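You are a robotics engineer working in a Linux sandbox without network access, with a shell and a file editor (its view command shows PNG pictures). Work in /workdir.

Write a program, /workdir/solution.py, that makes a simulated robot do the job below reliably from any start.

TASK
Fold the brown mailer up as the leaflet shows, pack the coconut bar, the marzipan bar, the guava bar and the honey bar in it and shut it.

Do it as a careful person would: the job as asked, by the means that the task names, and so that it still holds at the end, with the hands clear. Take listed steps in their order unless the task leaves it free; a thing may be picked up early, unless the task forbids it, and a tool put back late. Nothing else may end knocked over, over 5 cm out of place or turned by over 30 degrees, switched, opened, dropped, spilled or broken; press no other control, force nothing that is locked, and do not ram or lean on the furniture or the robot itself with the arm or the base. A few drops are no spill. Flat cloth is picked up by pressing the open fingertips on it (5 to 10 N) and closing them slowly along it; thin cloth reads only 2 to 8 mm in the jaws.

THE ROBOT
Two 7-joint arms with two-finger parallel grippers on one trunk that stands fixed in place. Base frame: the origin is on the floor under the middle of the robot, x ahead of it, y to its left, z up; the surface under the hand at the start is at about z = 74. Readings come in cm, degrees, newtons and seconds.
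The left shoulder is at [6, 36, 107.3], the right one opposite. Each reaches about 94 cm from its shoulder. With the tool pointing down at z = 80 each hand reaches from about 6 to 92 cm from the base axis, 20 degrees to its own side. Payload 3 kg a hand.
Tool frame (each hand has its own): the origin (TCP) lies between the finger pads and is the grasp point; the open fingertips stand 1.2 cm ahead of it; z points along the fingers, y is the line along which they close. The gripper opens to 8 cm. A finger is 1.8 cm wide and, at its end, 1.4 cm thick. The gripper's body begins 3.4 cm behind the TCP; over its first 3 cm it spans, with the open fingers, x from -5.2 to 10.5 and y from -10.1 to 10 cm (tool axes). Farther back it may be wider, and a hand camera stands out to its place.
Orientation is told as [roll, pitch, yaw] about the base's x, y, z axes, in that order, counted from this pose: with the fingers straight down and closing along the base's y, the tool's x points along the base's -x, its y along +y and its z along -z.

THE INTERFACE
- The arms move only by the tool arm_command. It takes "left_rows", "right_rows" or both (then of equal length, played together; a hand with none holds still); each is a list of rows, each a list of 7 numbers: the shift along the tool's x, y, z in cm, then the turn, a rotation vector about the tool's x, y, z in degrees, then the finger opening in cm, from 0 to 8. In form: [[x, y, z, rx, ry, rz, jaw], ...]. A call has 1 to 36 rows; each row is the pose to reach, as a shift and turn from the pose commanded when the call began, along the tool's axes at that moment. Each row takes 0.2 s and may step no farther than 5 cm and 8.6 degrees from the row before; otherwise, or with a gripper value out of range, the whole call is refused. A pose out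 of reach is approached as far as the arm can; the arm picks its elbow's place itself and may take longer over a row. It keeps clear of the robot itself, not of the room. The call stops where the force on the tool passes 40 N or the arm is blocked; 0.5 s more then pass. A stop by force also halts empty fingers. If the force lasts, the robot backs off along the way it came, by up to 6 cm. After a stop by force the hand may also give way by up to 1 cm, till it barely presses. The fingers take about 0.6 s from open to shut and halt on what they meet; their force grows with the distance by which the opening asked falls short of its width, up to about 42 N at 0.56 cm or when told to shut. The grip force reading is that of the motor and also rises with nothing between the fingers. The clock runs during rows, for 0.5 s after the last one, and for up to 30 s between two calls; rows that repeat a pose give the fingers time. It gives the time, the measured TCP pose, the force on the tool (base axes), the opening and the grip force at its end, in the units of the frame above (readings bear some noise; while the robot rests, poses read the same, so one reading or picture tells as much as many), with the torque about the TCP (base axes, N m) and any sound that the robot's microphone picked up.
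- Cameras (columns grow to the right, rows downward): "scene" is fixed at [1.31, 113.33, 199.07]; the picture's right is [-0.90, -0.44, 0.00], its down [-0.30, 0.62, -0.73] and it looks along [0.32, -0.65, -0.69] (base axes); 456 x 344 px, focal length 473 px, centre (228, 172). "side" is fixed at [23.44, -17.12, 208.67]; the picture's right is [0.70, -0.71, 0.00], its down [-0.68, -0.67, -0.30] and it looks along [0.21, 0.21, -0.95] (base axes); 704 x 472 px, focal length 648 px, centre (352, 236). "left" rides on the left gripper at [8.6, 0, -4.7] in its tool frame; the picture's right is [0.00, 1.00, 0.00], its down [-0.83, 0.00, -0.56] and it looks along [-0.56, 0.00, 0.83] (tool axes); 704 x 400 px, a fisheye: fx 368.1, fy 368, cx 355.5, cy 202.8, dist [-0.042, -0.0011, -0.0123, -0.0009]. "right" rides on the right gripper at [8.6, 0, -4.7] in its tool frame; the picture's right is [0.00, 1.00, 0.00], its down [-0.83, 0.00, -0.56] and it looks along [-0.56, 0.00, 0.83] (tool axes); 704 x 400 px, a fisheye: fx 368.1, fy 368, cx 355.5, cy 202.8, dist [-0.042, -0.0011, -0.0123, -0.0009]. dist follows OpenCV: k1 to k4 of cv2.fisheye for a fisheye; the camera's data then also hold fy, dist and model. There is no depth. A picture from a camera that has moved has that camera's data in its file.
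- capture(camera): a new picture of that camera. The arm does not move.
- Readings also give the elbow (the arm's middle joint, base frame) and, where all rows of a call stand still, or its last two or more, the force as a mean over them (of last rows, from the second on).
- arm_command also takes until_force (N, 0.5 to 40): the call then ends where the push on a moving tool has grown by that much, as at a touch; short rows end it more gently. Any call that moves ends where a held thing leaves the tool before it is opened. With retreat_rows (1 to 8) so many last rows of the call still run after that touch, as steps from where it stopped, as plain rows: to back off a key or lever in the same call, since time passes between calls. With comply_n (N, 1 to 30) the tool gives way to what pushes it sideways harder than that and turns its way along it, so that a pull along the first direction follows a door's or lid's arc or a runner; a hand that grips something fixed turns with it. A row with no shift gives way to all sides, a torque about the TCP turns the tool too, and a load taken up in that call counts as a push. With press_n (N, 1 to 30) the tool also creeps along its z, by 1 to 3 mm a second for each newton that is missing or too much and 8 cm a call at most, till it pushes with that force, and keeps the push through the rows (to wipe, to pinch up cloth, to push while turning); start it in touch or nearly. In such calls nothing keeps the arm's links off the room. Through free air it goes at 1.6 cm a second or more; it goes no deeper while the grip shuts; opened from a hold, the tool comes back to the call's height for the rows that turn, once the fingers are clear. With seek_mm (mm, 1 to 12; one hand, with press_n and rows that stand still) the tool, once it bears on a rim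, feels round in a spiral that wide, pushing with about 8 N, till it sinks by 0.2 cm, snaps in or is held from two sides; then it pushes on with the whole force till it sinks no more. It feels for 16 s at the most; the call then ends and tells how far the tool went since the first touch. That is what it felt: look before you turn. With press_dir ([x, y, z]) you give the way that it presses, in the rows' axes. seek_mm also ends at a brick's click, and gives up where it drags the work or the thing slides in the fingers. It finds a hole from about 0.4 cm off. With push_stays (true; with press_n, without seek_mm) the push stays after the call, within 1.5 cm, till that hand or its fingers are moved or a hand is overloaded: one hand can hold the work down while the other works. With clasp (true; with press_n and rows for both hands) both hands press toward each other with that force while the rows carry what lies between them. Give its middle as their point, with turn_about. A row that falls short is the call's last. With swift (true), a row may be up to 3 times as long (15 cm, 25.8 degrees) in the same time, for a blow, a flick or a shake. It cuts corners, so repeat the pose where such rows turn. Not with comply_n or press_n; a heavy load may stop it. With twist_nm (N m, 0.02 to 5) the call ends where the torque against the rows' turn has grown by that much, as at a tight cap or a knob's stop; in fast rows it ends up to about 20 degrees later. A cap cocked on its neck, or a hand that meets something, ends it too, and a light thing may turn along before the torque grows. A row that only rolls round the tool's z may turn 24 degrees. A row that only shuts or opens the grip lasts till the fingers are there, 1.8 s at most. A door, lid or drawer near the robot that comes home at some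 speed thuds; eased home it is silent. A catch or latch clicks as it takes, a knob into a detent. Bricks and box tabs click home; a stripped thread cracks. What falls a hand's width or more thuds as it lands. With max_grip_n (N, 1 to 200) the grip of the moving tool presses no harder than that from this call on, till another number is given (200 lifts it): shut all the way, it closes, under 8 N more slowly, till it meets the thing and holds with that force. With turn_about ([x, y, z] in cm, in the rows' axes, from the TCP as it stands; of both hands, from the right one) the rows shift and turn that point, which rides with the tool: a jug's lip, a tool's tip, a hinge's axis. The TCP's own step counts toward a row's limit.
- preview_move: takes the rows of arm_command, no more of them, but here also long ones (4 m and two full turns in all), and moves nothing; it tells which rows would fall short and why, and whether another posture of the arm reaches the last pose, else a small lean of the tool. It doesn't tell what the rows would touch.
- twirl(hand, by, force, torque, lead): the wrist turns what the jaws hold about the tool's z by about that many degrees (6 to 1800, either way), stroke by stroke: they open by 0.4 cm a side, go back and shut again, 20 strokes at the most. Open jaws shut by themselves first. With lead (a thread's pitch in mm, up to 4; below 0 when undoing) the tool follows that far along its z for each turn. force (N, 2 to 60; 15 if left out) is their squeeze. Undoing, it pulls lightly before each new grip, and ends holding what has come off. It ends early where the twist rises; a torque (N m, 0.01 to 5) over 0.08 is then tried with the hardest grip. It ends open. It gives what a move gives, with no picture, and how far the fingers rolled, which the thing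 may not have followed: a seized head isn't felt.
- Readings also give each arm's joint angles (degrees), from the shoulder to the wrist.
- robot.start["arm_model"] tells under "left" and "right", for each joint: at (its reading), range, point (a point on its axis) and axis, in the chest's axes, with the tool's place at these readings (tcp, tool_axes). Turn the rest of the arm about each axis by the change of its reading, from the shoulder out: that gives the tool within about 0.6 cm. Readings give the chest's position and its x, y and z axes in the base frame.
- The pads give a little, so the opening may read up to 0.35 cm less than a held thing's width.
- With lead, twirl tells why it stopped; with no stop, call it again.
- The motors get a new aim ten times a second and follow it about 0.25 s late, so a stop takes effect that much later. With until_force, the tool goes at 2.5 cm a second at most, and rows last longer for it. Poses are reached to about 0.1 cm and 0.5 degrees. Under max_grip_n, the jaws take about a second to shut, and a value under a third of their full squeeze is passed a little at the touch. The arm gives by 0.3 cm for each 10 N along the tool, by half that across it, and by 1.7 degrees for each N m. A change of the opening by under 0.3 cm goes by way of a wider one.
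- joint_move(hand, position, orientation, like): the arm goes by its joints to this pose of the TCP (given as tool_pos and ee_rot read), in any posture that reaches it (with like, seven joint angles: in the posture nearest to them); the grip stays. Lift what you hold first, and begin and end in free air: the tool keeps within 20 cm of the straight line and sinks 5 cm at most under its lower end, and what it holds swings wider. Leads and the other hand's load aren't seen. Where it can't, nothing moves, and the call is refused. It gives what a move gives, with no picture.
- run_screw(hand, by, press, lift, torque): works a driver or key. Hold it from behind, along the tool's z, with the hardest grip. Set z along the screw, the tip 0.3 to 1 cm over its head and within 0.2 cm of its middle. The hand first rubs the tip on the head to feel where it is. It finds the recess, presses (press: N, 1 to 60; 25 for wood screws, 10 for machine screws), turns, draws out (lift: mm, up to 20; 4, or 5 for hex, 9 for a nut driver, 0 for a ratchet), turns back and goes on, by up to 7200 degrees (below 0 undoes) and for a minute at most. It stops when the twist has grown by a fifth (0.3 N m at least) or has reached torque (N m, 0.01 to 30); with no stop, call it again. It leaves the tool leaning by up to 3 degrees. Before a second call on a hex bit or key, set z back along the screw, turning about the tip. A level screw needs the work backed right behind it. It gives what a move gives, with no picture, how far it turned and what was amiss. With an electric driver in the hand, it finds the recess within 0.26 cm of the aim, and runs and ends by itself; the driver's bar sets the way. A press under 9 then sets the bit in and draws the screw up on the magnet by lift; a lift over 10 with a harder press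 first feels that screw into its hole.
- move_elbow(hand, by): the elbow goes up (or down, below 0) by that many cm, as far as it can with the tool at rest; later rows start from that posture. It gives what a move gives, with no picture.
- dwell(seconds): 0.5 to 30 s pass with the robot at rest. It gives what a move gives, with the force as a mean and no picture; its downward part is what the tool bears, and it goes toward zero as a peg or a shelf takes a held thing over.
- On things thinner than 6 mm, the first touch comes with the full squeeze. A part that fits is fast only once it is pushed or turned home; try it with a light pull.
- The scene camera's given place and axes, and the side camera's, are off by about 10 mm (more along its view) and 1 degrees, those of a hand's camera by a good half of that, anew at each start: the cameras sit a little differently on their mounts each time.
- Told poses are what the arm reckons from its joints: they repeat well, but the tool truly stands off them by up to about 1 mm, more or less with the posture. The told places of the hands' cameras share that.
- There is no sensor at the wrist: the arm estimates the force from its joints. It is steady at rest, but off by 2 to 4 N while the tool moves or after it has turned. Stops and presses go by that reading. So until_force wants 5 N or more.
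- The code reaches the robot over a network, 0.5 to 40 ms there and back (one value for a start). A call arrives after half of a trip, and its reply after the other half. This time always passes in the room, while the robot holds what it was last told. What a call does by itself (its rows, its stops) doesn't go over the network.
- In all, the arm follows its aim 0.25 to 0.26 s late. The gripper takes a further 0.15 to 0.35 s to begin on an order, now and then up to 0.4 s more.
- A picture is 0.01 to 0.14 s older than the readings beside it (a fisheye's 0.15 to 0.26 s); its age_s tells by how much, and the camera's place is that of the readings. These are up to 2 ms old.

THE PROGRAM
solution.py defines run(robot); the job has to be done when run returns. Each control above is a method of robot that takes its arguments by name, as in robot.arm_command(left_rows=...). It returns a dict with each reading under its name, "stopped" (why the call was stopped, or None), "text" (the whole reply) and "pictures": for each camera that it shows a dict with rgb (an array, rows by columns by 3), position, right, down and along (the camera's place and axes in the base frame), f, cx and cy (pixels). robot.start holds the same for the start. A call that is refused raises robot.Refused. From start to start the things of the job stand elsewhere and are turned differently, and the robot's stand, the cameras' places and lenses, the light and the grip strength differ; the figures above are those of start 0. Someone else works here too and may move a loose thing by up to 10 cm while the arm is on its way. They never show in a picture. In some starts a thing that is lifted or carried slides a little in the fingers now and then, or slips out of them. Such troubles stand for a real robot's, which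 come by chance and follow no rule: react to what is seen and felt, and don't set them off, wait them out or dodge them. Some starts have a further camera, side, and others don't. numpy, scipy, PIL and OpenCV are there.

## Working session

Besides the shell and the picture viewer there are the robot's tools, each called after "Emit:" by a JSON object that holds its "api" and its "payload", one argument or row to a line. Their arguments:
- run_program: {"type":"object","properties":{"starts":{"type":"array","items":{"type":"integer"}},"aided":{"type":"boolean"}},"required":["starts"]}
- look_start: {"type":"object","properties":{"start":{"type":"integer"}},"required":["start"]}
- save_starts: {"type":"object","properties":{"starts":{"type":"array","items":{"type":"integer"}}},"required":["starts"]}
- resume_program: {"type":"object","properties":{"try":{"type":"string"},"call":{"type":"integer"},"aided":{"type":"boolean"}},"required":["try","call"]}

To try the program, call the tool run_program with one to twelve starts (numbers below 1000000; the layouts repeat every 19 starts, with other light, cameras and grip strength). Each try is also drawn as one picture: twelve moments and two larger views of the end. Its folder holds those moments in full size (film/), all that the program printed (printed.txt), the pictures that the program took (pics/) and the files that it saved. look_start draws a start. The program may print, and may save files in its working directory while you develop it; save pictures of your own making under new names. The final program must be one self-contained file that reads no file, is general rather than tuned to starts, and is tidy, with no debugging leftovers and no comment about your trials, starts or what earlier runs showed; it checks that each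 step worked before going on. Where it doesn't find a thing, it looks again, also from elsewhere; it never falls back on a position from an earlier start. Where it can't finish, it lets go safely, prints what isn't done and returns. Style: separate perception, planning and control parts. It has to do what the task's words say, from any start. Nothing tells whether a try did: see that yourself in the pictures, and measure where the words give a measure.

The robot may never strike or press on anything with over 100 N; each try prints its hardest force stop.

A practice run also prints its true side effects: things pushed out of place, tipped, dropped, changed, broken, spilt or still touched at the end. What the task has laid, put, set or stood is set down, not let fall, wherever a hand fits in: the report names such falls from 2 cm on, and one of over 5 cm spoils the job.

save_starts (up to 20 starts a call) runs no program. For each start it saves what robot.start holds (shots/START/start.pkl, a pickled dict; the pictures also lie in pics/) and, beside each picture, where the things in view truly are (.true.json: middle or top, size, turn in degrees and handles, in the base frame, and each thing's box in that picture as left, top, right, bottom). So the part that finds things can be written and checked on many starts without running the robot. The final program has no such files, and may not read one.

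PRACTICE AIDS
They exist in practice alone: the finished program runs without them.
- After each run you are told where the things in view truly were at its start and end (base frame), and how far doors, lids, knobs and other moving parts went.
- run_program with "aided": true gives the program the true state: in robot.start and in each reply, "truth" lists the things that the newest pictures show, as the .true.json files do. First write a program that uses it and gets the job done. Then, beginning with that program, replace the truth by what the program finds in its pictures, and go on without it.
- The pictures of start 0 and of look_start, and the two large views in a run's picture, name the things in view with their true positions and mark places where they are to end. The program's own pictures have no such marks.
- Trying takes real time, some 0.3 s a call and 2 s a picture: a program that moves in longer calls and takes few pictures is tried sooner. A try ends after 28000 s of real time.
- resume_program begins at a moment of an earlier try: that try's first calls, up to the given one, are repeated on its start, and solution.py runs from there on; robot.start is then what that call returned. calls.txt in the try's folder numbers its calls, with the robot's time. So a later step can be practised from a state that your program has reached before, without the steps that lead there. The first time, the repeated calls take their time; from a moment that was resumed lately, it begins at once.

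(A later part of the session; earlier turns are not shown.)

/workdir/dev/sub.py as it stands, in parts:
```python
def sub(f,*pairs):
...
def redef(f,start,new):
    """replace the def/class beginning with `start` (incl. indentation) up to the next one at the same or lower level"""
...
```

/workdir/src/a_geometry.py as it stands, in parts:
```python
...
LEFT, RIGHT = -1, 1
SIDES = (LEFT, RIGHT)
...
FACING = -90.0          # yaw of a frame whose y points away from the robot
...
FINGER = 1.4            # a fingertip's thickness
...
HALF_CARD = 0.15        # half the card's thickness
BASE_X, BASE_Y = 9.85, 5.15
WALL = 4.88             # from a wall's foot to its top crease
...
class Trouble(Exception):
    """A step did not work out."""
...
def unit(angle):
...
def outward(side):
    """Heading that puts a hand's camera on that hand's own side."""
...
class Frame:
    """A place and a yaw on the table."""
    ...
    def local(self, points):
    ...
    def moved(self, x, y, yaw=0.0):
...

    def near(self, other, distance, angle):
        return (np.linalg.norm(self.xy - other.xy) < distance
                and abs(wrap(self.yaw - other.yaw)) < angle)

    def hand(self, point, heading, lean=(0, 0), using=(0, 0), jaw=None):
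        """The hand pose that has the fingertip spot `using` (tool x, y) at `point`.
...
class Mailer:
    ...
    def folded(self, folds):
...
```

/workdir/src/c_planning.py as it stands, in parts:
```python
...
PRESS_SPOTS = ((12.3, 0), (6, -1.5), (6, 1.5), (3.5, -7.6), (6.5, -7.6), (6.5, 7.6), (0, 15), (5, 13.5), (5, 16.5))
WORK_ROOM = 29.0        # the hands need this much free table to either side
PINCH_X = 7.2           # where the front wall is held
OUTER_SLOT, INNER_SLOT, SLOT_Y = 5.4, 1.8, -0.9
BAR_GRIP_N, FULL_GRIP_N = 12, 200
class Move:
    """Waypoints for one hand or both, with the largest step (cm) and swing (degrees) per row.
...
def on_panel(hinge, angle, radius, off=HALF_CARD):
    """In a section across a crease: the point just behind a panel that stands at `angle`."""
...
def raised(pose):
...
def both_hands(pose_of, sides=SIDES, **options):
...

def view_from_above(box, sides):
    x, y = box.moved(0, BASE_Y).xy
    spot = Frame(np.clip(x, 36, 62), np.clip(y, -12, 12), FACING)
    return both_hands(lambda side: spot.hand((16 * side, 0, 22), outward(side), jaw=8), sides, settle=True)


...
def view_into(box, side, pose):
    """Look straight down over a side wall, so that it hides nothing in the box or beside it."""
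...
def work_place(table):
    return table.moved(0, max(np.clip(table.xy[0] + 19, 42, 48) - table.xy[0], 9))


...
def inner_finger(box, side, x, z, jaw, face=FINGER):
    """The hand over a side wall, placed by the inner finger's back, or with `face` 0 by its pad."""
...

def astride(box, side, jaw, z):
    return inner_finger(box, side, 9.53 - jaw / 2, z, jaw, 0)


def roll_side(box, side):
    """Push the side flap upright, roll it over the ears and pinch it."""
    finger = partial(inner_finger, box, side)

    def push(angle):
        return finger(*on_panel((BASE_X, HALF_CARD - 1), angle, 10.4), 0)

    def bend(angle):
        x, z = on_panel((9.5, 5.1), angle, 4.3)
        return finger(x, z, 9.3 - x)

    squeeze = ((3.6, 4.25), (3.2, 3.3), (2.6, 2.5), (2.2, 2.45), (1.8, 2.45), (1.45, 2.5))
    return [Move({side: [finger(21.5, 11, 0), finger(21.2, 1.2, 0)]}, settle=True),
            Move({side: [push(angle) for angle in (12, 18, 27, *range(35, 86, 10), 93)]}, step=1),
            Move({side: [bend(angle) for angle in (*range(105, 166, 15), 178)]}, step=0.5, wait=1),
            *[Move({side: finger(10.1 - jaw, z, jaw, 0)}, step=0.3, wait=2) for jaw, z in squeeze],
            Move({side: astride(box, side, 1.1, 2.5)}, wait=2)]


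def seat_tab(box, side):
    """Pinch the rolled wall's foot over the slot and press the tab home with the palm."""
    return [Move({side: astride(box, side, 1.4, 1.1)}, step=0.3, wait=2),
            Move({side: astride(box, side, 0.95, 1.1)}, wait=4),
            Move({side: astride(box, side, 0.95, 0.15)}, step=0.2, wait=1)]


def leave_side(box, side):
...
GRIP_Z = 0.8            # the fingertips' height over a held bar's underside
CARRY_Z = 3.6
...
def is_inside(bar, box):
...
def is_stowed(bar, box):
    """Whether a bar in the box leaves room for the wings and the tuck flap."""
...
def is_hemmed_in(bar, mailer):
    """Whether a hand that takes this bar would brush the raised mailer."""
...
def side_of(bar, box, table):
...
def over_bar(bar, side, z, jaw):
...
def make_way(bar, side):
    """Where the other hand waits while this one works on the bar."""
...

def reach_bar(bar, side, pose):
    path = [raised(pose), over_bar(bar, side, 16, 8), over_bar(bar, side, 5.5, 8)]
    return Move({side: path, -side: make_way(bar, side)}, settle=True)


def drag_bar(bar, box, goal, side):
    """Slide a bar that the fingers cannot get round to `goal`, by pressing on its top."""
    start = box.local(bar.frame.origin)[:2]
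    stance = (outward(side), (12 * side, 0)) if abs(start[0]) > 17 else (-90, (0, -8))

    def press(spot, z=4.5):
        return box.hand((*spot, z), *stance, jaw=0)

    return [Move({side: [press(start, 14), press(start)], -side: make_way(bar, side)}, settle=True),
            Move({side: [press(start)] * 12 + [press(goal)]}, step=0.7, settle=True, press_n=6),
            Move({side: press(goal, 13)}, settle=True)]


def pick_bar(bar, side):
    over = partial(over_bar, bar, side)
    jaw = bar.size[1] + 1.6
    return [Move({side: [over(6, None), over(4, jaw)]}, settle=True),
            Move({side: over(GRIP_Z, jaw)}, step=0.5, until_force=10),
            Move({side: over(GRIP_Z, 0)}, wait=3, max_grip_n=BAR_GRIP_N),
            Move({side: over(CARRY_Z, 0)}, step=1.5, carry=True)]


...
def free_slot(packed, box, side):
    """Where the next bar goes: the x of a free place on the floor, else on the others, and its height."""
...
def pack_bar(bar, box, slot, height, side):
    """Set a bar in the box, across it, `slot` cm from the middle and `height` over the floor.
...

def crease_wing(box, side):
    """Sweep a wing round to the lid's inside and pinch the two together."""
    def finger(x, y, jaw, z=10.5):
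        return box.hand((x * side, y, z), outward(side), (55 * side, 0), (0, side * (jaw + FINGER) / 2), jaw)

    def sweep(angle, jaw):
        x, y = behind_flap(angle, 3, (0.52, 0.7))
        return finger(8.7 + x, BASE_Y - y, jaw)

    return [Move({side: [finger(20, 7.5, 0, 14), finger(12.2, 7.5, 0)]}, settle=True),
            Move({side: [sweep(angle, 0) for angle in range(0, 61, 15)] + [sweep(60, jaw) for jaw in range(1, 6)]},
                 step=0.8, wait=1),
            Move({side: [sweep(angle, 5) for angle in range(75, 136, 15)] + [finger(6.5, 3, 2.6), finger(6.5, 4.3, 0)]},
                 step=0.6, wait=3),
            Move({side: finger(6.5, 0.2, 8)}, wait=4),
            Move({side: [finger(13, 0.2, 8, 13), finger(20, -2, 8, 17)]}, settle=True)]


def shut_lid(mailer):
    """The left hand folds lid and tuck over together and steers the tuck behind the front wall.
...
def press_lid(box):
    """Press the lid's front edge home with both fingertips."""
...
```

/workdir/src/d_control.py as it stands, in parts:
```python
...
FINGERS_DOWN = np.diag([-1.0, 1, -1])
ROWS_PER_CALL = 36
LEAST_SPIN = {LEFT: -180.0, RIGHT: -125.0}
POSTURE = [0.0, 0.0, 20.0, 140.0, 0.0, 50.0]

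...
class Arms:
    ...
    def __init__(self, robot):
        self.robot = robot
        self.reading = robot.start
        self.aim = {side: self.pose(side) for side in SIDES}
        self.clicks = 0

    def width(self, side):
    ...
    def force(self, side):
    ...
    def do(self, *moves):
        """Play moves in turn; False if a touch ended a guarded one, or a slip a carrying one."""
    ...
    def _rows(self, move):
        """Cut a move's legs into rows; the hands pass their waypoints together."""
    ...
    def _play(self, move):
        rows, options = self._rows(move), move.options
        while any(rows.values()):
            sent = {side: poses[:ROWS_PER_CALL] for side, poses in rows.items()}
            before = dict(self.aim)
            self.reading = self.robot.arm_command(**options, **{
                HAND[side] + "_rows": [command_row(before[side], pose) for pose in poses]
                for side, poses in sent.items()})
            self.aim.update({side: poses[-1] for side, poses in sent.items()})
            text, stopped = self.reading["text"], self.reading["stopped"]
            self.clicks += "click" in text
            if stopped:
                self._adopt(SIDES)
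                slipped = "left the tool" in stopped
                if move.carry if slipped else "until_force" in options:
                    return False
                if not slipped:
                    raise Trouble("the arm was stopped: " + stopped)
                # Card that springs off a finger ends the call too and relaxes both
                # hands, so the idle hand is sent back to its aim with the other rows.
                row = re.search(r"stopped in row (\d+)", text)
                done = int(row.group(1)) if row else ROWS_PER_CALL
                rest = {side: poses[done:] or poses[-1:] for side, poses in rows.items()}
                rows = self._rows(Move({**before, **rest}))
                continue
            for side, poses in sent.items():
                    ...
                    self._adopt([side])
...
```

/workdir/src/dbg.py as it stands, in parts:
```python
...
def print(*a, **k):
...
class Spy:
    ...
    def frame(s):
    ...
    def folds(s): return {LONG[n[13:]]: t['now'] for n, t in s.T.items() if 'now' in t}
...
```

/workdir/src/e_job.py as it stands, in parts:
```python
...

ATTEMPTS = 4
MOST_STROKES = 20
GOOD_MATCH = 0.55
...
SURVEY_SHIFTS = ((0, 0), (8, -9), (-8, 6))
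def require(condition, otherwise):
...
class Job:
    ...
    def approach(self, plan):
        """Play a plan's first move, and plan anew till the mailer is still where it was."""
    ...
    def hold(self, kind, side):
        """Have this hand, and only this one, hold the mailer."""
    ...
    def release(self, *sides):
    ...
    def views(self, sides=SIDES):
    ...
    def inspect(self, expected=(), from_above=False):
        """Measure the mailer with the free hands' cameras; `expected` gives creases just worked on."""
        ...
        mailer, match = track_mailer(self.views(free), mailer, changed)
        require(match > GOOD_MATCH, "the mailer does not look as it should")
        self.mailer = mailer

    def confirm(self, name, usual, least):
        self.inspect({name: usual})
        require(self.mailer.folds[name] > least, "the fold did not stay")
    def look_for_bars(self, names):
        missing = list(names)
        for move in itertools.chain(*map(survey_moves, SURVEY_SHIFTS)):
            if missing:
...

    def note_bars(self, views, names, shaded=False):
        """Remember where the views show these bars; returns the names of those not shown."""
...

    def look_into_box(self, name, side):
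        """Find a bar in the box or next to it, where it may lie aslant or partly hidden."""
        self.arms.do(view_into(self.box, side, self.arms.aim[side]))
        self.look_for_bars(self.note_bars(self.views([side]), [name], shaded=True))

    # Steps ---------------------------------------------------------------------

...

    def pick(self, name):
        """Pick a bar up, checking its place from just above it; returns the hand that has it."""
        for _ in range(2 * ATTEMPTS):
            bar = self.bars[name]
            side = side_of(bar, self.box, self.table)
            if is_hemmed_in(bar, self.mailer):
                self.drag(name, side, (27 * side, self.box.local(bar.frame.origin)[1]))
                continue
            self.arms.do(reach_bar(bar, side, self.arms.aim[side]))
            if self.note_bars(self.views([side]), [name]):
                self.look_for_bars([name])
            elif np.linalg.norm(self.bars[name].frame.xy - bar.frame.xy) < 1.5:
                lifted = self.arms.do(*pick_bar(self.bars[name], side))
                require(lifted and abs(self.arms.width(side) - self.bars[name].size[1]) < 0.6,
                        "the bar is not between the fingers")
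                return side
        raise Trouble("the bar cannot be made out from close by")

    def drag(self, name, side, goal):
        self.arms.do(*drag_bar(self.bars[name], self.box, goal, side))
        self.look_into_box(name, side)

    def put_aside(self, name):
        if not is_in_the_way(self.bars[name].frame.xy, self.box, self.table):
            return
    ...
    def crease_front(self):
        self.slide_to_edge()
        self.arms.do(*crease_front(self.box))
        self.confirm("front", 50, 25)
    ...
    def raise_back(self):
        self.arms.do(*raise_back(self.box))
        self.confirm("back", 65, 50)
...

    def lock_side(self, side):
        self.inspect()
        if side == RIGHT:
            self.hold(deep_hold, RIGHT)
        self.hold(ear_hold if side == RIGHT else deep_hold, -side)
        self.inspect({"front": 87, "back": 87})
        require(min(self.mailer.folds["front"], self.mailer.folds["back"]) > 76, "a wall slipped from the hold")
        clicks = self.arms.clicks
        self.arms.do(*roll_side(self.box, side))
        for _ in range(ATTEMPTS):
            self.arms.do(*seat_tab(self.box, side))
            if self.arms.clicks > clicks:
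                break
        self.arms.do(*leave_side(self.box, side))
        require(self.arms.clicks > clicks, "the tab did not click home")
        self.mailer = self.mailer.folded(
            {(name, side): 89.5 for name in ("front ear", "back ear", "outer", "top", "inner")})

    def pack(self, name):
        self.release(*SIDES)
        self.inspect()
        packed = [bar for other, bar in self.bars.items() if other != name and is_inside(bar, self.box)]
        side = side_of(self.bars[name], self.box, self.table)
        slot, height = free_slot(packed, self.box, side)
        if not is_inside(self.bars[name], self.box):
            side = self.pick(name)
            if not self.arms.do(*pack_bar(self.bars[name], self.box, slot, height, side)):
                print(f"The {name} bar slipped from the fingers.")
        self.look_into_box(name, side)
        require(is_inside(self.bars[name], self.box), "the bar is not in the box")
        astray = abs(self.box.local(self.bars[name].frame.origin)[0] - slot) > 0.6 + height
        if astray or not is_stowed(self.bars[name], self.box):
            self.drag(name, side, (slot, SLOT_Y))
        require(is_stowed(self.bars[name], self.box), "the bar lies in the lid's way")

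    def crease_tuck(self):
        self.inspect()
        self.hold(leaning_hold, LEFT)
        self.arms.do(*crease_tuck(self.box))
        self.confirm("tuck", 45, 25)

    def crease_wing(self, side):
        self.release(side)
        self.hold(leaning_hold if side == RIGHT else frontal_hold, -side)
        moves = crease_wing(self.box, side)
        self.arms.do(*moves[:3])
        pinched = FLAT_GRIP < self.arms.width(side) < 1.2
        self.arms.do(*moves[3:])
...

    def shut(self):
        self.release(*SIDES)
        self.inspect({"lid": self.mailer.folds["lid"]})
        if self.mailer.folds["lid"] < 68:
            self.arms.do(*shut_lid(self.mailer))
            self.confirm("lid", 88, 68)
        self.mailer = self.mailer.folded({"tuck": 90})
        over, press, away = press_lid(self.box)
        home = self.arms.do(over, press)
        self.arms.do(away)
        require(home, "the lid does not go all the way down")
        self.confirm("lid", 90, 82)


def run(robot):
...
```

```bash
cd /workdir && cp -r src src_065 && python3 - <<'EOF'
exec(open('dev/sub.py').read())
sub(C,
'''    return table.moved(0, max(np.clip(table.xy[0] + 19, 42, 48) - table.xy[0], 9))''',
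'''    """As near the table's edge as the arms can work, to keep clear of what stands at the back."""
    return table.moved(0, max(NEAREST_WORK_X - table.xy[0], 10))''',
'''WORK_ROOM = 29.0 ''','''NEAREST_WORK_X = 41.0
WORK_ROOM = 29.0 ''',
'''def view_from_above(box, sides):''','''def corner_views():
    """High views of the table's near and far corners."""
    return [both_hands(lambda side: Frame(x, 0, FACING).hand((36 * side, 0, 28), -90, (0, lean), jaw=8), settle=True)
            for x, lean in ((44, 15), (56, 0))]


def view_from_above(box, sides):''',
'''def crease_wing(box, side):
    """Sweep a wing round to the lid's inside and pinch the two together."""
    def finger(x, y, jaw, z=10.5):
        return box.hand((x * side, y, z), outward(side), (55 * side, 0), (0, side * (jaw + FINGER) / 2), jaw)
''','''def crease_wing(mailer, side):
    """Sweep a wing round to the lid's inside and pinch the two together."""
    back, lid = mailer.folds["back"], mailer.folds["lid"]
    box = mailer.frame.moved(0, np.clip((WALL * unit(back) + 5.5 * unit(back + lid))[0], 0.3, 1.2))

    def finger(x, y, jaw, z=10.5):
        return box.hand((x * side, y, z), outward(side), (55 * side, 0), (0, side * (jaw + FINGER) / 2), jaw)
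''','finger(20, 7.5, 0, 14), finger(12.2, 7.5, 0)','finger(20, 7.2, 0, 14), finger(12.2, 7.2, 0)')
redef(C,'def roll_side','''
def roll_side(box, side, curled):
    """Push the side flap upright and roll it over the ears; one that is already `curled` is stroked inward."""
    finger = partial(inner_finger, box, side)

    def push(angle):
        return finger(*on_panel((BASE_X, HALF_CARD - 1), angle, 10.4), 0)

    def bend(angle):
        x, z = on_panel((9.5, 5.1), angle, 4.3)
        return finger(x, z, 9.3 - x)

    if curled:
        over = [Move({side: [finger(17, 11, 4.1), finger(16, 5.7, 4.1)]}, settle=True),
                Move({side: [finger(5.2, 5.7, 4.1), bend(178)]}, step=0.6, wait=1)]
    else:
        over = [Move({side: [finger(21.5, 11, 0), finger(21.2, 1.2, 0)]}, settle=True),
                Move({side: [push(angle) for angle in (12, 18, 27, *range(35, 86, 10), 93)]}, step=1),
                Move({side: [bend(angle) for angle in (*range(105, 166, 15), 178)]}, step=0.5, wait=1)]
    return over + squeeze(box, side, (3.6, 4.25), (3.2, 3.3), (2.6, 2.5), (2.2, 2.45), (1.8, 2.45), (1.45, 2.5))
''')
redef(C,'def astride','''
def astride(box, side, jaw, z):
    return inner_finger(box, side, 9.53 - jaw / 2, z, jaw, 0)


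def squeeze(box, side, *stages):
    """Close in on the inner wall by stages of (jaw, height), with the outer pad staying at the outer wall."""
    return [Move({side: inner_finger(box, side, 10.1 - jaw, z, jaw, 0)}, step=0.3, wait=2) for jaw, z in stages]
''')
redef(C,'def seat_tab','''
def seat_tab(box, side):
    """Pinch the rolled wall's foot over the slot and press the tab home with the palm."""
    return [*squeeze(box, side, (2.3, 2), (2.3, 1.1), (1.8, 1.1), (1.35, 1.1)),
            Move({side: astride(box, side, 0.95, 1.1)}, wait=4),
            Move({side: astride(box, side, 0.95, 0.15)}, step=0.2, wait=1)]
''')
redef(C,'def reach_bar','''
def reach_bar(bar, side, pose):
    """Come down over a bar, feeling for anything that stands in the hand's way."""
    return [Move({side: [raised(pose), over_bar(bar, side, 16, 8)], -side: make_way(bar, side)}, settle=True),
            Move({side: over_bar(bar, side, 5.5, 8)}, step=0.5, settle=True, until_force=10)]
''')
redef(C,'def drag_bar','''
def open_spot(bar, mailer):
    """Where to drag a bar that the hand cannot get at, in the mailer's frame."""
    x, y, _ = mailer.frame.local(bar.frame.origin)
    if is_hemmed_in(bar, mailer):
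        return 27 * np.sign(x), y
    return mailer.frame.local(bar.frame.origin + (6 if bar.frame.xy[0] < 56 else -6, 0, 0))[:2]


def drag_bar(bar, box, goal, side, pose):
    """Slide a bar that the fingers cannot get round to `goal`, by pressing on its top."""
    start, end = bar.frame.xy, box.moved(*goal).xy
    ahead, aside = np.abs(start - box.xy)
    stance = (outward(side), (12 * side, 0)) if aside > 17 and ahead < 14 else (-90, (0, -8))

    def press(spot, z=4.5):
        return Frame(*spot, box.yaw if is_inside(bar, box) else FACING).hand((0, 0, z), *stance, jaw=0)

    return [Move({side: [raised(pose), press(start, 14), press(start)], -side: make_way(bar, side)}, settle=True),
            Move({side: [press(start)] * 12 + [press(end)]}, step=0.7, settle=True, press_n=6),
            Move({side: press(end, 13)}, settle=True)]
''')
redef(C,'def pick_bar','''
def straddle_bar(bar, side):
    over = partial(over_bar, bar, side)
    jaw = bar.size[1] + 1.6
    return [Move({side: [over(6, None), over(5.5, jaw)]}, settle=True),
            Move({side: over(GRIP_Z, jaw)}, step=0.5, until_force=10)]


def lift_bar(bar, side):
    return [Move({side: over_bar(bar, side, GRIP_Z, 0)}, wait=3, max_grip_n=BAR_GRIP_N),
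            Move({side: over_bar(bar, side, CARRY_Z, 0)}, step=1.5, carry=True)]
''')
sub(D,'ROWS_PER_CALL = 36\n','ROWS_PER_CALL = 36\nMOST_JOLTS = 2\n',
'        self.clicks = 0\n','        self.heard_click = False\n',
'self.clicks += "click" in text','self.heard_click |= "click" in text',
'rows, options = self._rows(move), move.options','rows, options, jolts = self._rows(move), move.options, 0',
'''                if not slipped:
                    raise Trouble("the arm was stopped: " + stopped)
                # Card that springs off a finger ends the call too and relaxes both
                # hands, so the idle hand is sent back to its aim with the other rows.
''','''                jolts += not slipped
                if jolts > (0 if move.settle or move.carry else MOST_JOLTS):
                    raise Trouble("the arm was stopped: " + stopped)
                # Card that snags on a finger or springs off it ends the call and relaxes
                # both hands, so the idle hand is sent back to its aim with the other rows.
''')
sub(E,'ATTEMPTS = 4\n','ATTEMPTS = 6\n',
'for move in itertools.chain(*map(survey_moves, SURVEY_SHIFTS)):','for move in itertools.chain(corner_views(), *map(survey_moves, SURVEY_SHIFTS)):',
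'''        require(match > GOOD_MATCH, "the mailer does not look as it should")
''','''        require(match > GOOD_MATCH, "the mailer does not look as it should")
        for name, bar in self.bars.items():
            if is_inside(bar, self.box):
                self.bars[name] = bar._replace(frame=mailer.frame.moved(*self.box.offset(bar.frame)))
''',
'self.arms.do(*crease_front(self.box))','self.approach(lambda: crease_front(self.box))',
'        self.arms.do(*raise_back(self.box))','        self.approach(lambda: raise_back(self.box))',
'moves = crease_wing(self.box, side)','moves = crease_wing(self.mailer, side)')
sub(A,'''    def near(self, other''','''    def offset(self, other):
        """The x, y and yaw by which this frame is moved onto the other."""
        return (*self.local(other.origin)[:2], other.yaw - self.yaw)

    def near(self, other''')
redef(E,'    def pick(','''
    def pick(self, name):
        """Pick a bar up, checking its place from just above it; returns the hand that has it."""
        for _ in range(ATTEMPTS):
            bar = self.bars[name]
            side = side_of(bar, self.box, self.table)
            if not is_hemmed_in(bar, self.mailer) and self.arms.do(*reach_bar(bar, side, self.arms.aim[side])):
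                if self.note_bars(self.views([side]), [name]):
                    self.look_for_bars([name])
                    continue
                if not self.bars[name].frame.near(bar.frame, 1.5, 360):
                    continue
                bar = self.bars[name]
                if self.arms.do(*straddle_bar(bar, side)):
                    lifted = self.arms.do(*lift_bar(bar, side))
                    require(lifted and abs(self.arms.width(side) - bar.size[1]) < 0.6,
                            "the bar is not between the fingers")
                    return side
            self.drag(name, side, open_spot(bar, self.mailer))
        raise Trouble("the hand cannot get at the bar")
''')
redef(E,'    def drag(','''
    def drag(self, name, side, goal):
        bar = self.bars[name]
        self.arms.do(*drag_bar(bar, self.box, goal, side, self.arms.aim[side]))
        self.bars[name] = bar._replace(frame=Frame(*self.box.moved(*goal).xy, bar.frame.yaw))
''')
redef(E,'    def lock_side(','''
    def lock_side(self, side):
        wall = [(name, side) for name in ("front ear", "back ear", "outer", "top", "inner")]
        curled = self.mailer.folds["inner", side] > 45
        self.arms.heard_click &= curled
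        if not self.arms.heard_click:
            self.inspect({("outer", side): 80} if curled else {})
            if side == RIGHT:
                self.hold(deep_hold, RIGHT)
            self.hold(ear_hold if side == RIGHT else deep_hold, -side)
            self.inspect({"front": 87, "back": 87})
            require(min(self.mailer.folds["front"], self.mailer.folds["back"]) > 76, "a wall slipped from the hold")
            self.arms.do(*roll_side(self.box, side, curled))
            self.mailer = self.mailer.folded(dict.fromkeys(wall, 70))
            for _ in range(ATTEMPTS):
                self.arms.do(*seat_tab(self.box, side))
                if self.arms.heard_click:
                    break
            self.arms.do(*leave_side(self.box, side))
        require(self.arms.heard_click, "the tab did not click home")
        self.mailer = self.mailer.folded(dict.fromkeys(wall, 89.5))
''')
redef(E,'    def pack(','''
    def pack(self, name):
        self.release(*SIDES)
        self.inspect()
        packed = [bar for other, bar in self.bars.items() if other != name and is_inside(bar, self.box)]
        side = side_of(self.bars[name], self.box, self.table)
        slot, height = free_slot(packed, self.box, side)
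        if not is_inside(self.bars[name], self.box):
            side = self.pick(name)
            if not self.arms.do(*pack_bar(self.bars[name], self.box, slot, height, side)):
                print(f"The {name} bar slipped from the fingers.")
        self.look_into_box(name, side)
        require(is_inside(self.bars[name], self.box), "the bar is not in the box")
        astray = abs(self.box.offset(self.bars[name].frame)[0] - slot) > 0.6 + height
        if astray or not is_stowed(self.bars[name], self.box):
            self.drag(name, side, (slot, SLOT_Y))
            self.look_into_box(name, side)
        require(is_stowed(self.bars[name], self.box), "the bar lies in the lid's way")
''')
redef(E,'    def look_into_box(','''
    def look_into_box(self, name, side):
        """Find a bar in the box or next to it, where it may lie aslant or partly hidden."""
        self.approach(lambda: [view_into(self.box, side, self.arms.aim[side])])
        self.look_for_bars(self.note_bars(self.views([side]), [name], shaded=True))
''')
redef(E,'    def crease_tuck(','''
    def crease_tuck(self):
        self.inspect()
        self.hold(leaning_hold, LEFT)
        reach, pull, leave = crease_tuck(self.box)
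        self.arms.do(reach, pull)
        bent = self.arms.force(RIGHT)
        self.arms.do(leave)
        require(np.linalg.norm(bent - self.arms.force(RIGHT)) > 5, "the finger did not feel the flap bend")
        self.mailer = self.mailer.folded({"tuck": 48})
        self.inspect()
''')
redef(E,'    def shut(','''
    def shut(self):
        self.release(*SIDES)
        self.inspect({"lid": self.mailer.folds["lid"]})
        if self.mailer.folds["lid"] < 68:
            self.approach(lambda: shut_lid(self.mailer))
            self.mailer = self.mailer.folded({"tuck": 90})
            self.confirm("lid", 87, 68)
        over, press, away = press_lid(self.box)
        home = self.arms.do(over, press)
        self.arms.do(away)
        require(home, "the lid does not go all the way down")
        self.confirm("lid", 90, 82)
''')
EOF
python3 dev/build.py; cat dev/sum.py
```

```text
# sum.py [batch]: compact summary
import glob,re,sys,os
n=sys.argv[1] if len(sys.argv)>1 else sorted(os.listdir('/workdir/runs'))[-1].split('_')[0]
for d in sorted(glob.glob(f'/workdir/runs/{n}_*')):
    st=int(d.split('start')[1]); L=open(d+'/log.txt').read().split('\n'); step=-1; out=[]; qs=[]; t=''
    for l in L:
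        m=re.match(r'== (\d+|end).* t.([\d.]+)',l)
        if m: step,t=m.groups(); continue
        if l.startswith('    .') or 'click' in l and '!!' in l or not l.strip(): continue
        if l.startswith('  look'):
            q=float(re.search(r'q=([\d.]+)',l).group(1)); qs.append(q); e=re.search(r'err \[(.*?)\]',l)
            if q>.68 and not (e and max(abs(float(x))/k for x,k in zip(e.group(1).split(','),(.35,.35,1.5)))>1): continue
        if l.startswith('  bars') and step!='14': continue
        if 'left the tool' in l and step in('9','10'): continue
        if l.startswith('  table'): tb=l; continue
        l=l.replace('stopped in row','row').replace('the force on the tool passed its limit','LIMIT').replace(' hand)',')').replace('the held thing left the tool','SLIP')
        out.append(f'{step}:{l.strip()[:170]}')
    print('####',d[14:],'L',st%19,'reached',step,'t',t); print('\n'.join(out))
    p=open(d+'/printed.txt').read()
    if 'Traceback' in p: print(p[-600:])
os.system('date')
```

Emit:
{"api": "run_program", "payload": {
  "starts": [85,87,88,89,90,91,92,93,94,95],
  "aided": true
}}

```text
start 85: the program ran to its end; ended at 743 s after 399 calls; force stops 0; side effects: none; picture: runs/066_start85/film.png
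truly, at the start (base frame, cm): brown mailer middle [43.7, -5.3, 74.1], turned -124.0 degrees; coconut bar middle [40.2, 16.8, 74.8], turned -13.0 degrees; brown mailer inside top [44.0, -5.5, 74.3], turned -124.0 degrees; marzipan bar middle [69.1, 21.7, 74.8], turned 66.0 degrees; guava bar middle [36.6, -29.4, 74.8], turned -3.0 degrees; honey bar middle [67.3, -27.9, 74.8], turned -25.0 degrees; brown mailer left inner wall middle [53.7, 9.4, 74.1], turned to 0.0 degrees (shut 90.0, open 0.0); brown mailer right lid wing middle [50.3, -22.5, 74.1], turned to 0.0 degrees (shut 90.0, open 0.0); brown mailer left wall top middle [52.2, 7.2, 74.1], turned to 0.0 degrees (shut 90.0, open 0.0); brown mailer tuck flap middle [61.9, -17.8, 74.1], turned to -0.0 degrees (shut 90.0, open 0.0); brown mailer left outer wall middle [50.6, 4.9, 74.1], turned to -0.0 degrees (shut 90.0, open 0.0); brown mailer left front ear middle [44.2, 8.6, 74.1], turned to -0.0 degrees (shut 90.0, open 0.0); brown mailer lid middle [56.1, -13.8, 74.1], turned to -0.0 degrees (shut 90.0, open 0.0); brown mailer right back ear middle [43.2, -19.2, 74.1], turned to 0.0 degrees (shut 90.0, open 0.0); brown mailer left back ear middle [56.5, 0.1, 74.1], turned to 0.0 degrees (shut 90.0, open 0.0); brown mailer back wall middle [50.0, -9.6, 74.1], turned to -0.0 degrees (shut 90.0, open 0.0)
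truly, at the end (base frame, cm): brown mailer middle [42.0, -0.2, 74.1], turned -92.0 degrees; coconut bar middle [41.3, 5.3, 75.1], turned -2.0 degrees; brown mailer inside top [42.4, -0.3, 74.3], turned -92.0 degrees; marzipan bar middle [41.2, 1.5, 75.1], turned 178.0 degrees; guava bar middle [41.0, -5.9, 75.1], turned -2.0 degrees; honey bar middle [41.2, -2.0, 75.1], turned -3.0 degrees; brown mailer right lid wing middle [46.2, -9.0, 84.3], turned to 93.6 degrees (shut 90.0, open 0.0); brown mailer right wall top middle [41.7, -9.8, 79.1], turned to 90.6 degrees (shut 90.0, open 0.0); brown mailer right front ear middle [38.7, -9.7, 76.5], turned to 89.4 degrees (shut 90.0, open 0.0); brown mailer right outer wall middle [41.7, -10.1, 76.6], turned to 89.4 degrees (shut 90.0, open 0.0); brown mailer right inner wall middle [41.7, -9.4, 76.7], turned to 88.6 degrees (shut 90.0, open 0.0); brown mailer tuck flap middle [47.3, -0.4, 90.6], turned to 43.8 degrees (shut 90.0, open 0.0); brown mailer right back ear middle [44.9, -9.9, 76.7], turned to 89.4 degrees (shut 90.0, open 0.0); brown mailer front wall middle [36.8, -0.1, 76.6], turned to 89.4 degrees (shut 90.0, open 0.0); brown mailer lid middle [48.1, -0.4, 84.0], turned to -0.2 degrees (shut 90.0, open 0.0); brown mailer back wall middle [47.4, -0.4, 76.6], turned to 84.2 degrees (shut 90.0, open 0.0)
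truly, parts that move: brown mailer left inner wall turns from 90 (shut) to 0 (open) degrees: 0 at the start, 0 to 107.7 on the way, 88.1 at the end; brown mailer right lid wing turns from 90 (shut) to 0 (open) degrees: 0 at the start, 0 to 172 on the way, 93.6 at the end; brown mailer left wall top turns from 90 (shut) to 0 (open) degrees: 0 at the start, -0.6 to 97.8 on the way, 91 at the end; brown mailer tuck flap turns from 90 (shut) to 0 (open) degrees: -0 at the start, -0 to 96.4 on the way, 43.8 at the end; brown mailer left outer wall turns from 90 (shut) to 0 (open) degrees: -0 at the start, -0.1 to 90.3 on the way, 89.4 at the end; brown mailer left front ear turns from 90 (shut) to 0 (open) degrees: -0 at the start, -0 to 164.8 on the way, 89.4 at the end; brown mailer lid turns from 90 (shut) to 0 (open) degrees: -0 at the start, -0.2 to 12 on the way, -0.2 at the end; brown mailer right back ear turns from 90 (shut) to 0 (open) degrees: 0 at the start, -1.4 to 154.8 on the way, 89.4 at the end

start 87: the program ran to its end; ended at 643 s after 343 calls; force stops 0; side effects: none; picture: runs/066_start87/film.png
truly, at the start (base frame, cm): brown mailer middle [44.6, -1.1, 74.1], turned -79.0 degrees; coconut bar middle [41.9, 29.4, 74.8], turned 19.0 degrees; brown mailer inside top [45.0, -1.0, 74.3], turned -79.0 degrees; marzipan bar middle [51.6, 22.3, 74.8], turned 94.0 degrees; guava bar middle [47.1, -39.5, 74.8], turned -54.0 degrees; honey bar middle [61.6, -23.1, 74.8], turned 65.0 degrees; brown mailer right inner wall middle [48.1, -18.5, 74.1], turned to 0.0 degrees (shut 90.0, open 0.0); brown mailer right wall top middle [47.5, -15.9, 74.1], turned to 0.0 degrees (shut 90.0, open 0.0); brown mailer right outer wall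 middle [47.0, -13.1, 74.1], turned to -0.0 degrees (shut 90.0, open 0.0); brown mailer right front ear middle [39.6, -14.0, 74.1], turned to -0.0 degrees (shut 90.0, open 0.0); brown mailer right back ear middle [54.2, -11.1, 74.1], turned to 0.0 degrees (shut 90.0, open 0.0); brown mailer left lid wing middle [57.4, 12.1, 74.1], turned to 0.0 degrees (shut 90.0, open 0.0); brown mailer left back ear middle [49.7, 11.9, 74.1], turned to 0.0 degrees (shut 90.0, open 0.0); brown mailer right lid wing middle [61.5, -8.4, 74.1], turned to 0.0 degrees (shut 90.0, open 0.0); brown mailer front wall middle [37.2, -2.5, 74.1], turned to 0.0 degrees (shut 90.0, open 0.0); brown mailer left inner wall middle [41.1, 16.4, 74.1], turned to 0.0 degrees (shut 90.0, open 0.0)
truly, at the end (base frame, cm): brown mailer middle [42.1, -0.2, 74.1], turned -90.0 degrees; coconut bar middle [41.2, 5.3, 75.1], turned -1.0 degrees; brown mailer inside top [42.5, -0.2, 74.3], turned -90.0 degrees; marzipan bar middle [41.3, 1.5, 75.1], turned 179.0 degrees; guava bar middle [41.1, -5.8, 75.1], turned -180.0 degrees; honey bar middle [41.3, -2.1, 75.1], turned 0.0 degrees; brown mailer right lid wing middle [46.4, -8.9, 84.3], turned to 93.3 degrees (shut 90.0, open 0.0); brown mailer right wall top middle [42.0, -9.8, 79.0], turned to 91.2 degrees (shut 90.0, open 0.0); brown mailer right front ear middle [39.1, -9.7, 76.5], turned to 89.4 degrees (shut 90.0, open 0.0); brown mailer tuck flap middle [47.3, -0.3, 90.5], turned to 46.4 degrees (shut 90.0, open 0.0); brown mailer right outer wall middle [42.0, -10.1, 76.6], turned to 89.4 degrees (shut 90.0, open 0.0); brown mailer right inner wall middle [42.0, -9.4, 76.7], turned to 87.9 degrees (shut 90.0, open 0.0); brown mailer right back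 ear middle [45.2, -9.8, 76.7], turned to 89.4 degrees (shut 90.0, open 0.0); brown mailer front wall middle [36.9, -0.2, 76.6], turned to 89.5 degrees (shut 90.0, open 0.0); brown mailer lid middle [48.2, -0.3, 84.0], turned to 0.4 degrees (shut 90.0, open 0.0); brown mailer back wall middle [47.5, -0.3, 76.6], turned to 84.2 degrees (shut 90.0, open 0.0)
truly, parts that move: brown mailer right inner wall turns from 90 (shut) to 0 (open) degrees: 0 at the start, 0 to 108.5 on the way, 87.9 at the end; brown mailer right wall top turns from 90 (shut) to 0 (open) degrees: 0 at the start, 0 to 98.2 on the way, 91.2 at the end; brown mailer right outer wall turns from 90 (shut) to 0 (open) degrees: -0 at the start, -0 to 89.9 on the way, 89.4 at the end; brown mailer right front ear turns from 90 (shut) to 0 (open) degrees: -0 at the start, -0 to 165.4 on the way, 89.4 at the end; brown mailer right back ear turns from 90 (shut) to 0 (open) degrees: 0 at the start, -1.2 to 155.2 on the way, 89.4 at the end; brown mailer left lid wing turns from 90 (shut) to 0 (open) degrees: 0 at the start, 0 to 0.1 on the way, 0.1 at the end; brown mailer left back ear turns from 90 (shut) to 0 (open) degrees: 0 at the start, -2.7 to 155.5 on the way, 89.4 at the end; brown mailer right lid wing turns from 90 (shut) to 0 (open) degrees: 0 at the start, 0 to 172 on the way, 93.3 at the end

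start 88: the program ran to its end; ended at 700 s after 377 calls; force stops 1, the hardest at 40 N; side effects: none; picture: runs/066_start88/film.png
truly, at the start (base frame, cm): brown mailer middle [41.6, 1.6, 74.1], turned -72.0 degrees; coconut bar middle [41.4, 32.1, 74.8], turned -51.0 degrees; brown mailer inside top [42.0, 1.8, 74.3], turned -72.0 degrees; marzipan bar middle [46.3, 24.1, 74.8], turned 15.0 degrees; guava bar middle [32.7, -29.9, 74.8], turned -153.0 degrees; honey bar middle [55.9, -33.8, 74.8], turned -10.0 degrees; brown mailer right inner wall middle [46.9, -15.3, 74.1], turned to 0.0 degrees (shut 90.0, open 0.0); brown mailer right wall top middle [46.1, -12.8, 74.1], turned to 0.0 degrees (shut 90.0, open 0.0); brown mailer right outer wall middle [45.3, -10.1, 74.1], turned to -0.0 degrees (shut 90.0, open 0.0); brown mailer right back ear middle [52.2, -7.3, 74.1], turned to 0.0 degrees (shut 90.0, open 0.0); brown mailer right front ear middle [38.0, -11.8, 74.1], turned to -0.0 degrees (shut 90.0, open 0.0); brown mailer right lid wing middle [59.2, -3.8, 74.1], turned to 0.0 degrees (shut 90.0, open 0.0); brown mailer left lid wing middle [52.9, 16.2, 74.1], turned to 0.0 degrees (shut 90.0, open 0.0); brown mailer left back ear middle [45.2, 15.0, 74.1], turned to 0.0 degrees (shut 90.0, open 0.0); brown mailer lid middle [55.9, 6.2, 74.1], turned to -0.0 degrees (shut 90.0, open 0.0); leaflet middle [78.3, 10.0, 87.3], turned -85.0 degrees
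truly, at the end (base frame, cm): brown mailer middle [41.6, 0.1, 74.1], turned -92.0 degrees; coconut bar middle [41.0, 5.5, 75.1], turned -2.0 degrees; brown mailer inside top [42.0, 0.1, 74.3], turned -92.0 degrees; marzipan bar middle [40.9, 1.7, 75.1], turned -2.0 degrees; guava bar middle [40.6, -5.6, 75.1], turned 177.0 degrees; honey bar middle [40.9, -1.8, 75.1], turned -1.0 degrees; brown mailer right lid wing middle [45.8, -8.6, 84.3], turned to 94.9 degrees (shut 90.0, open 0.0); brown mailer right wall top middle [41.4, -9.5, 79.0], turned to 90.8 degrees (shut 90.0, open 0.0); brown mailer right front ear middle [38.4, -9.4, 76.5], turned to 89.4 degrees (shut 90.0, open 0.0); brown mailer right outer wall middle [41.4, -9.8, 76.6], turned to 89.4 degrees (shut 90.0, open 0.0); brown mailer right inner wall middle [41.4, -9.1, 76.7], turned to 88.4 degrees (shut 90.0, open 0.0); brown mailer tuck flap middle [47.0, -0.1, 90.6], turned to 45.9 degrees (shut 90.0, open 0.0); brown mailer right back ear middle [44.5, -9.5, 76.7], turned to 89.4 degrees (shut 90.0, open 0.0); brown mailer front wall middle [36.5, 0.2, 76.6], turned to 89.2 degrees (shut 90.0, open 0.0); brown mailer lid middle [47.8, -0.1, 84.0], turned to -0.7 degrees (shut 90.0, open 0.0); brown mailer back wall middle [47.0, -0.1, 76.6], turned to 84.4 degrees (shut 90.0, open 0.0)
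truly, parts that move: brown mailer right inner wall turns from 90 (shut) to 0 (open) degrees: 0 at the start, 0 to 98.7 on the way, 88.4 at the end; brown mailer right wall top turns from 90 (shut) to 0 (open) degrees: 0 at the start, 0 to 98.3 on the way, 90.8 at the end; brown mailer right outer wall turns from 90 (shut) to 0 (open) degrees: -0 at the start, -0 to 89.5 on the way, 89.4 at the end; brown mailer right back ear turns from 90 (shut) to 0 (open) degrees: 0 at the start, -1.4 to 158.3 on the way, 89.4 at the end; brown mailer right front ear turns from 90 (shut) to 0 (open) degrees: -0 at the start, -0 to 162.1 on the way, 89.4 at the end; brown mailer right lid wing turns from 90 (shut) to 0 (open) degrees: 0 at the start, 0 to 172 on the way, 94.9 at the end; brown mailer left lid wing turns from 90 (shut) to 0 (open) degrees: 0 at the start, 0 to 0.2 on the way, 0.1 at the end; brown mailer left back ear turns from 90 (shut) to 0 (open) degrees: 0 at the start, -2.8 to 156.6 on the way, 89.4 at the end

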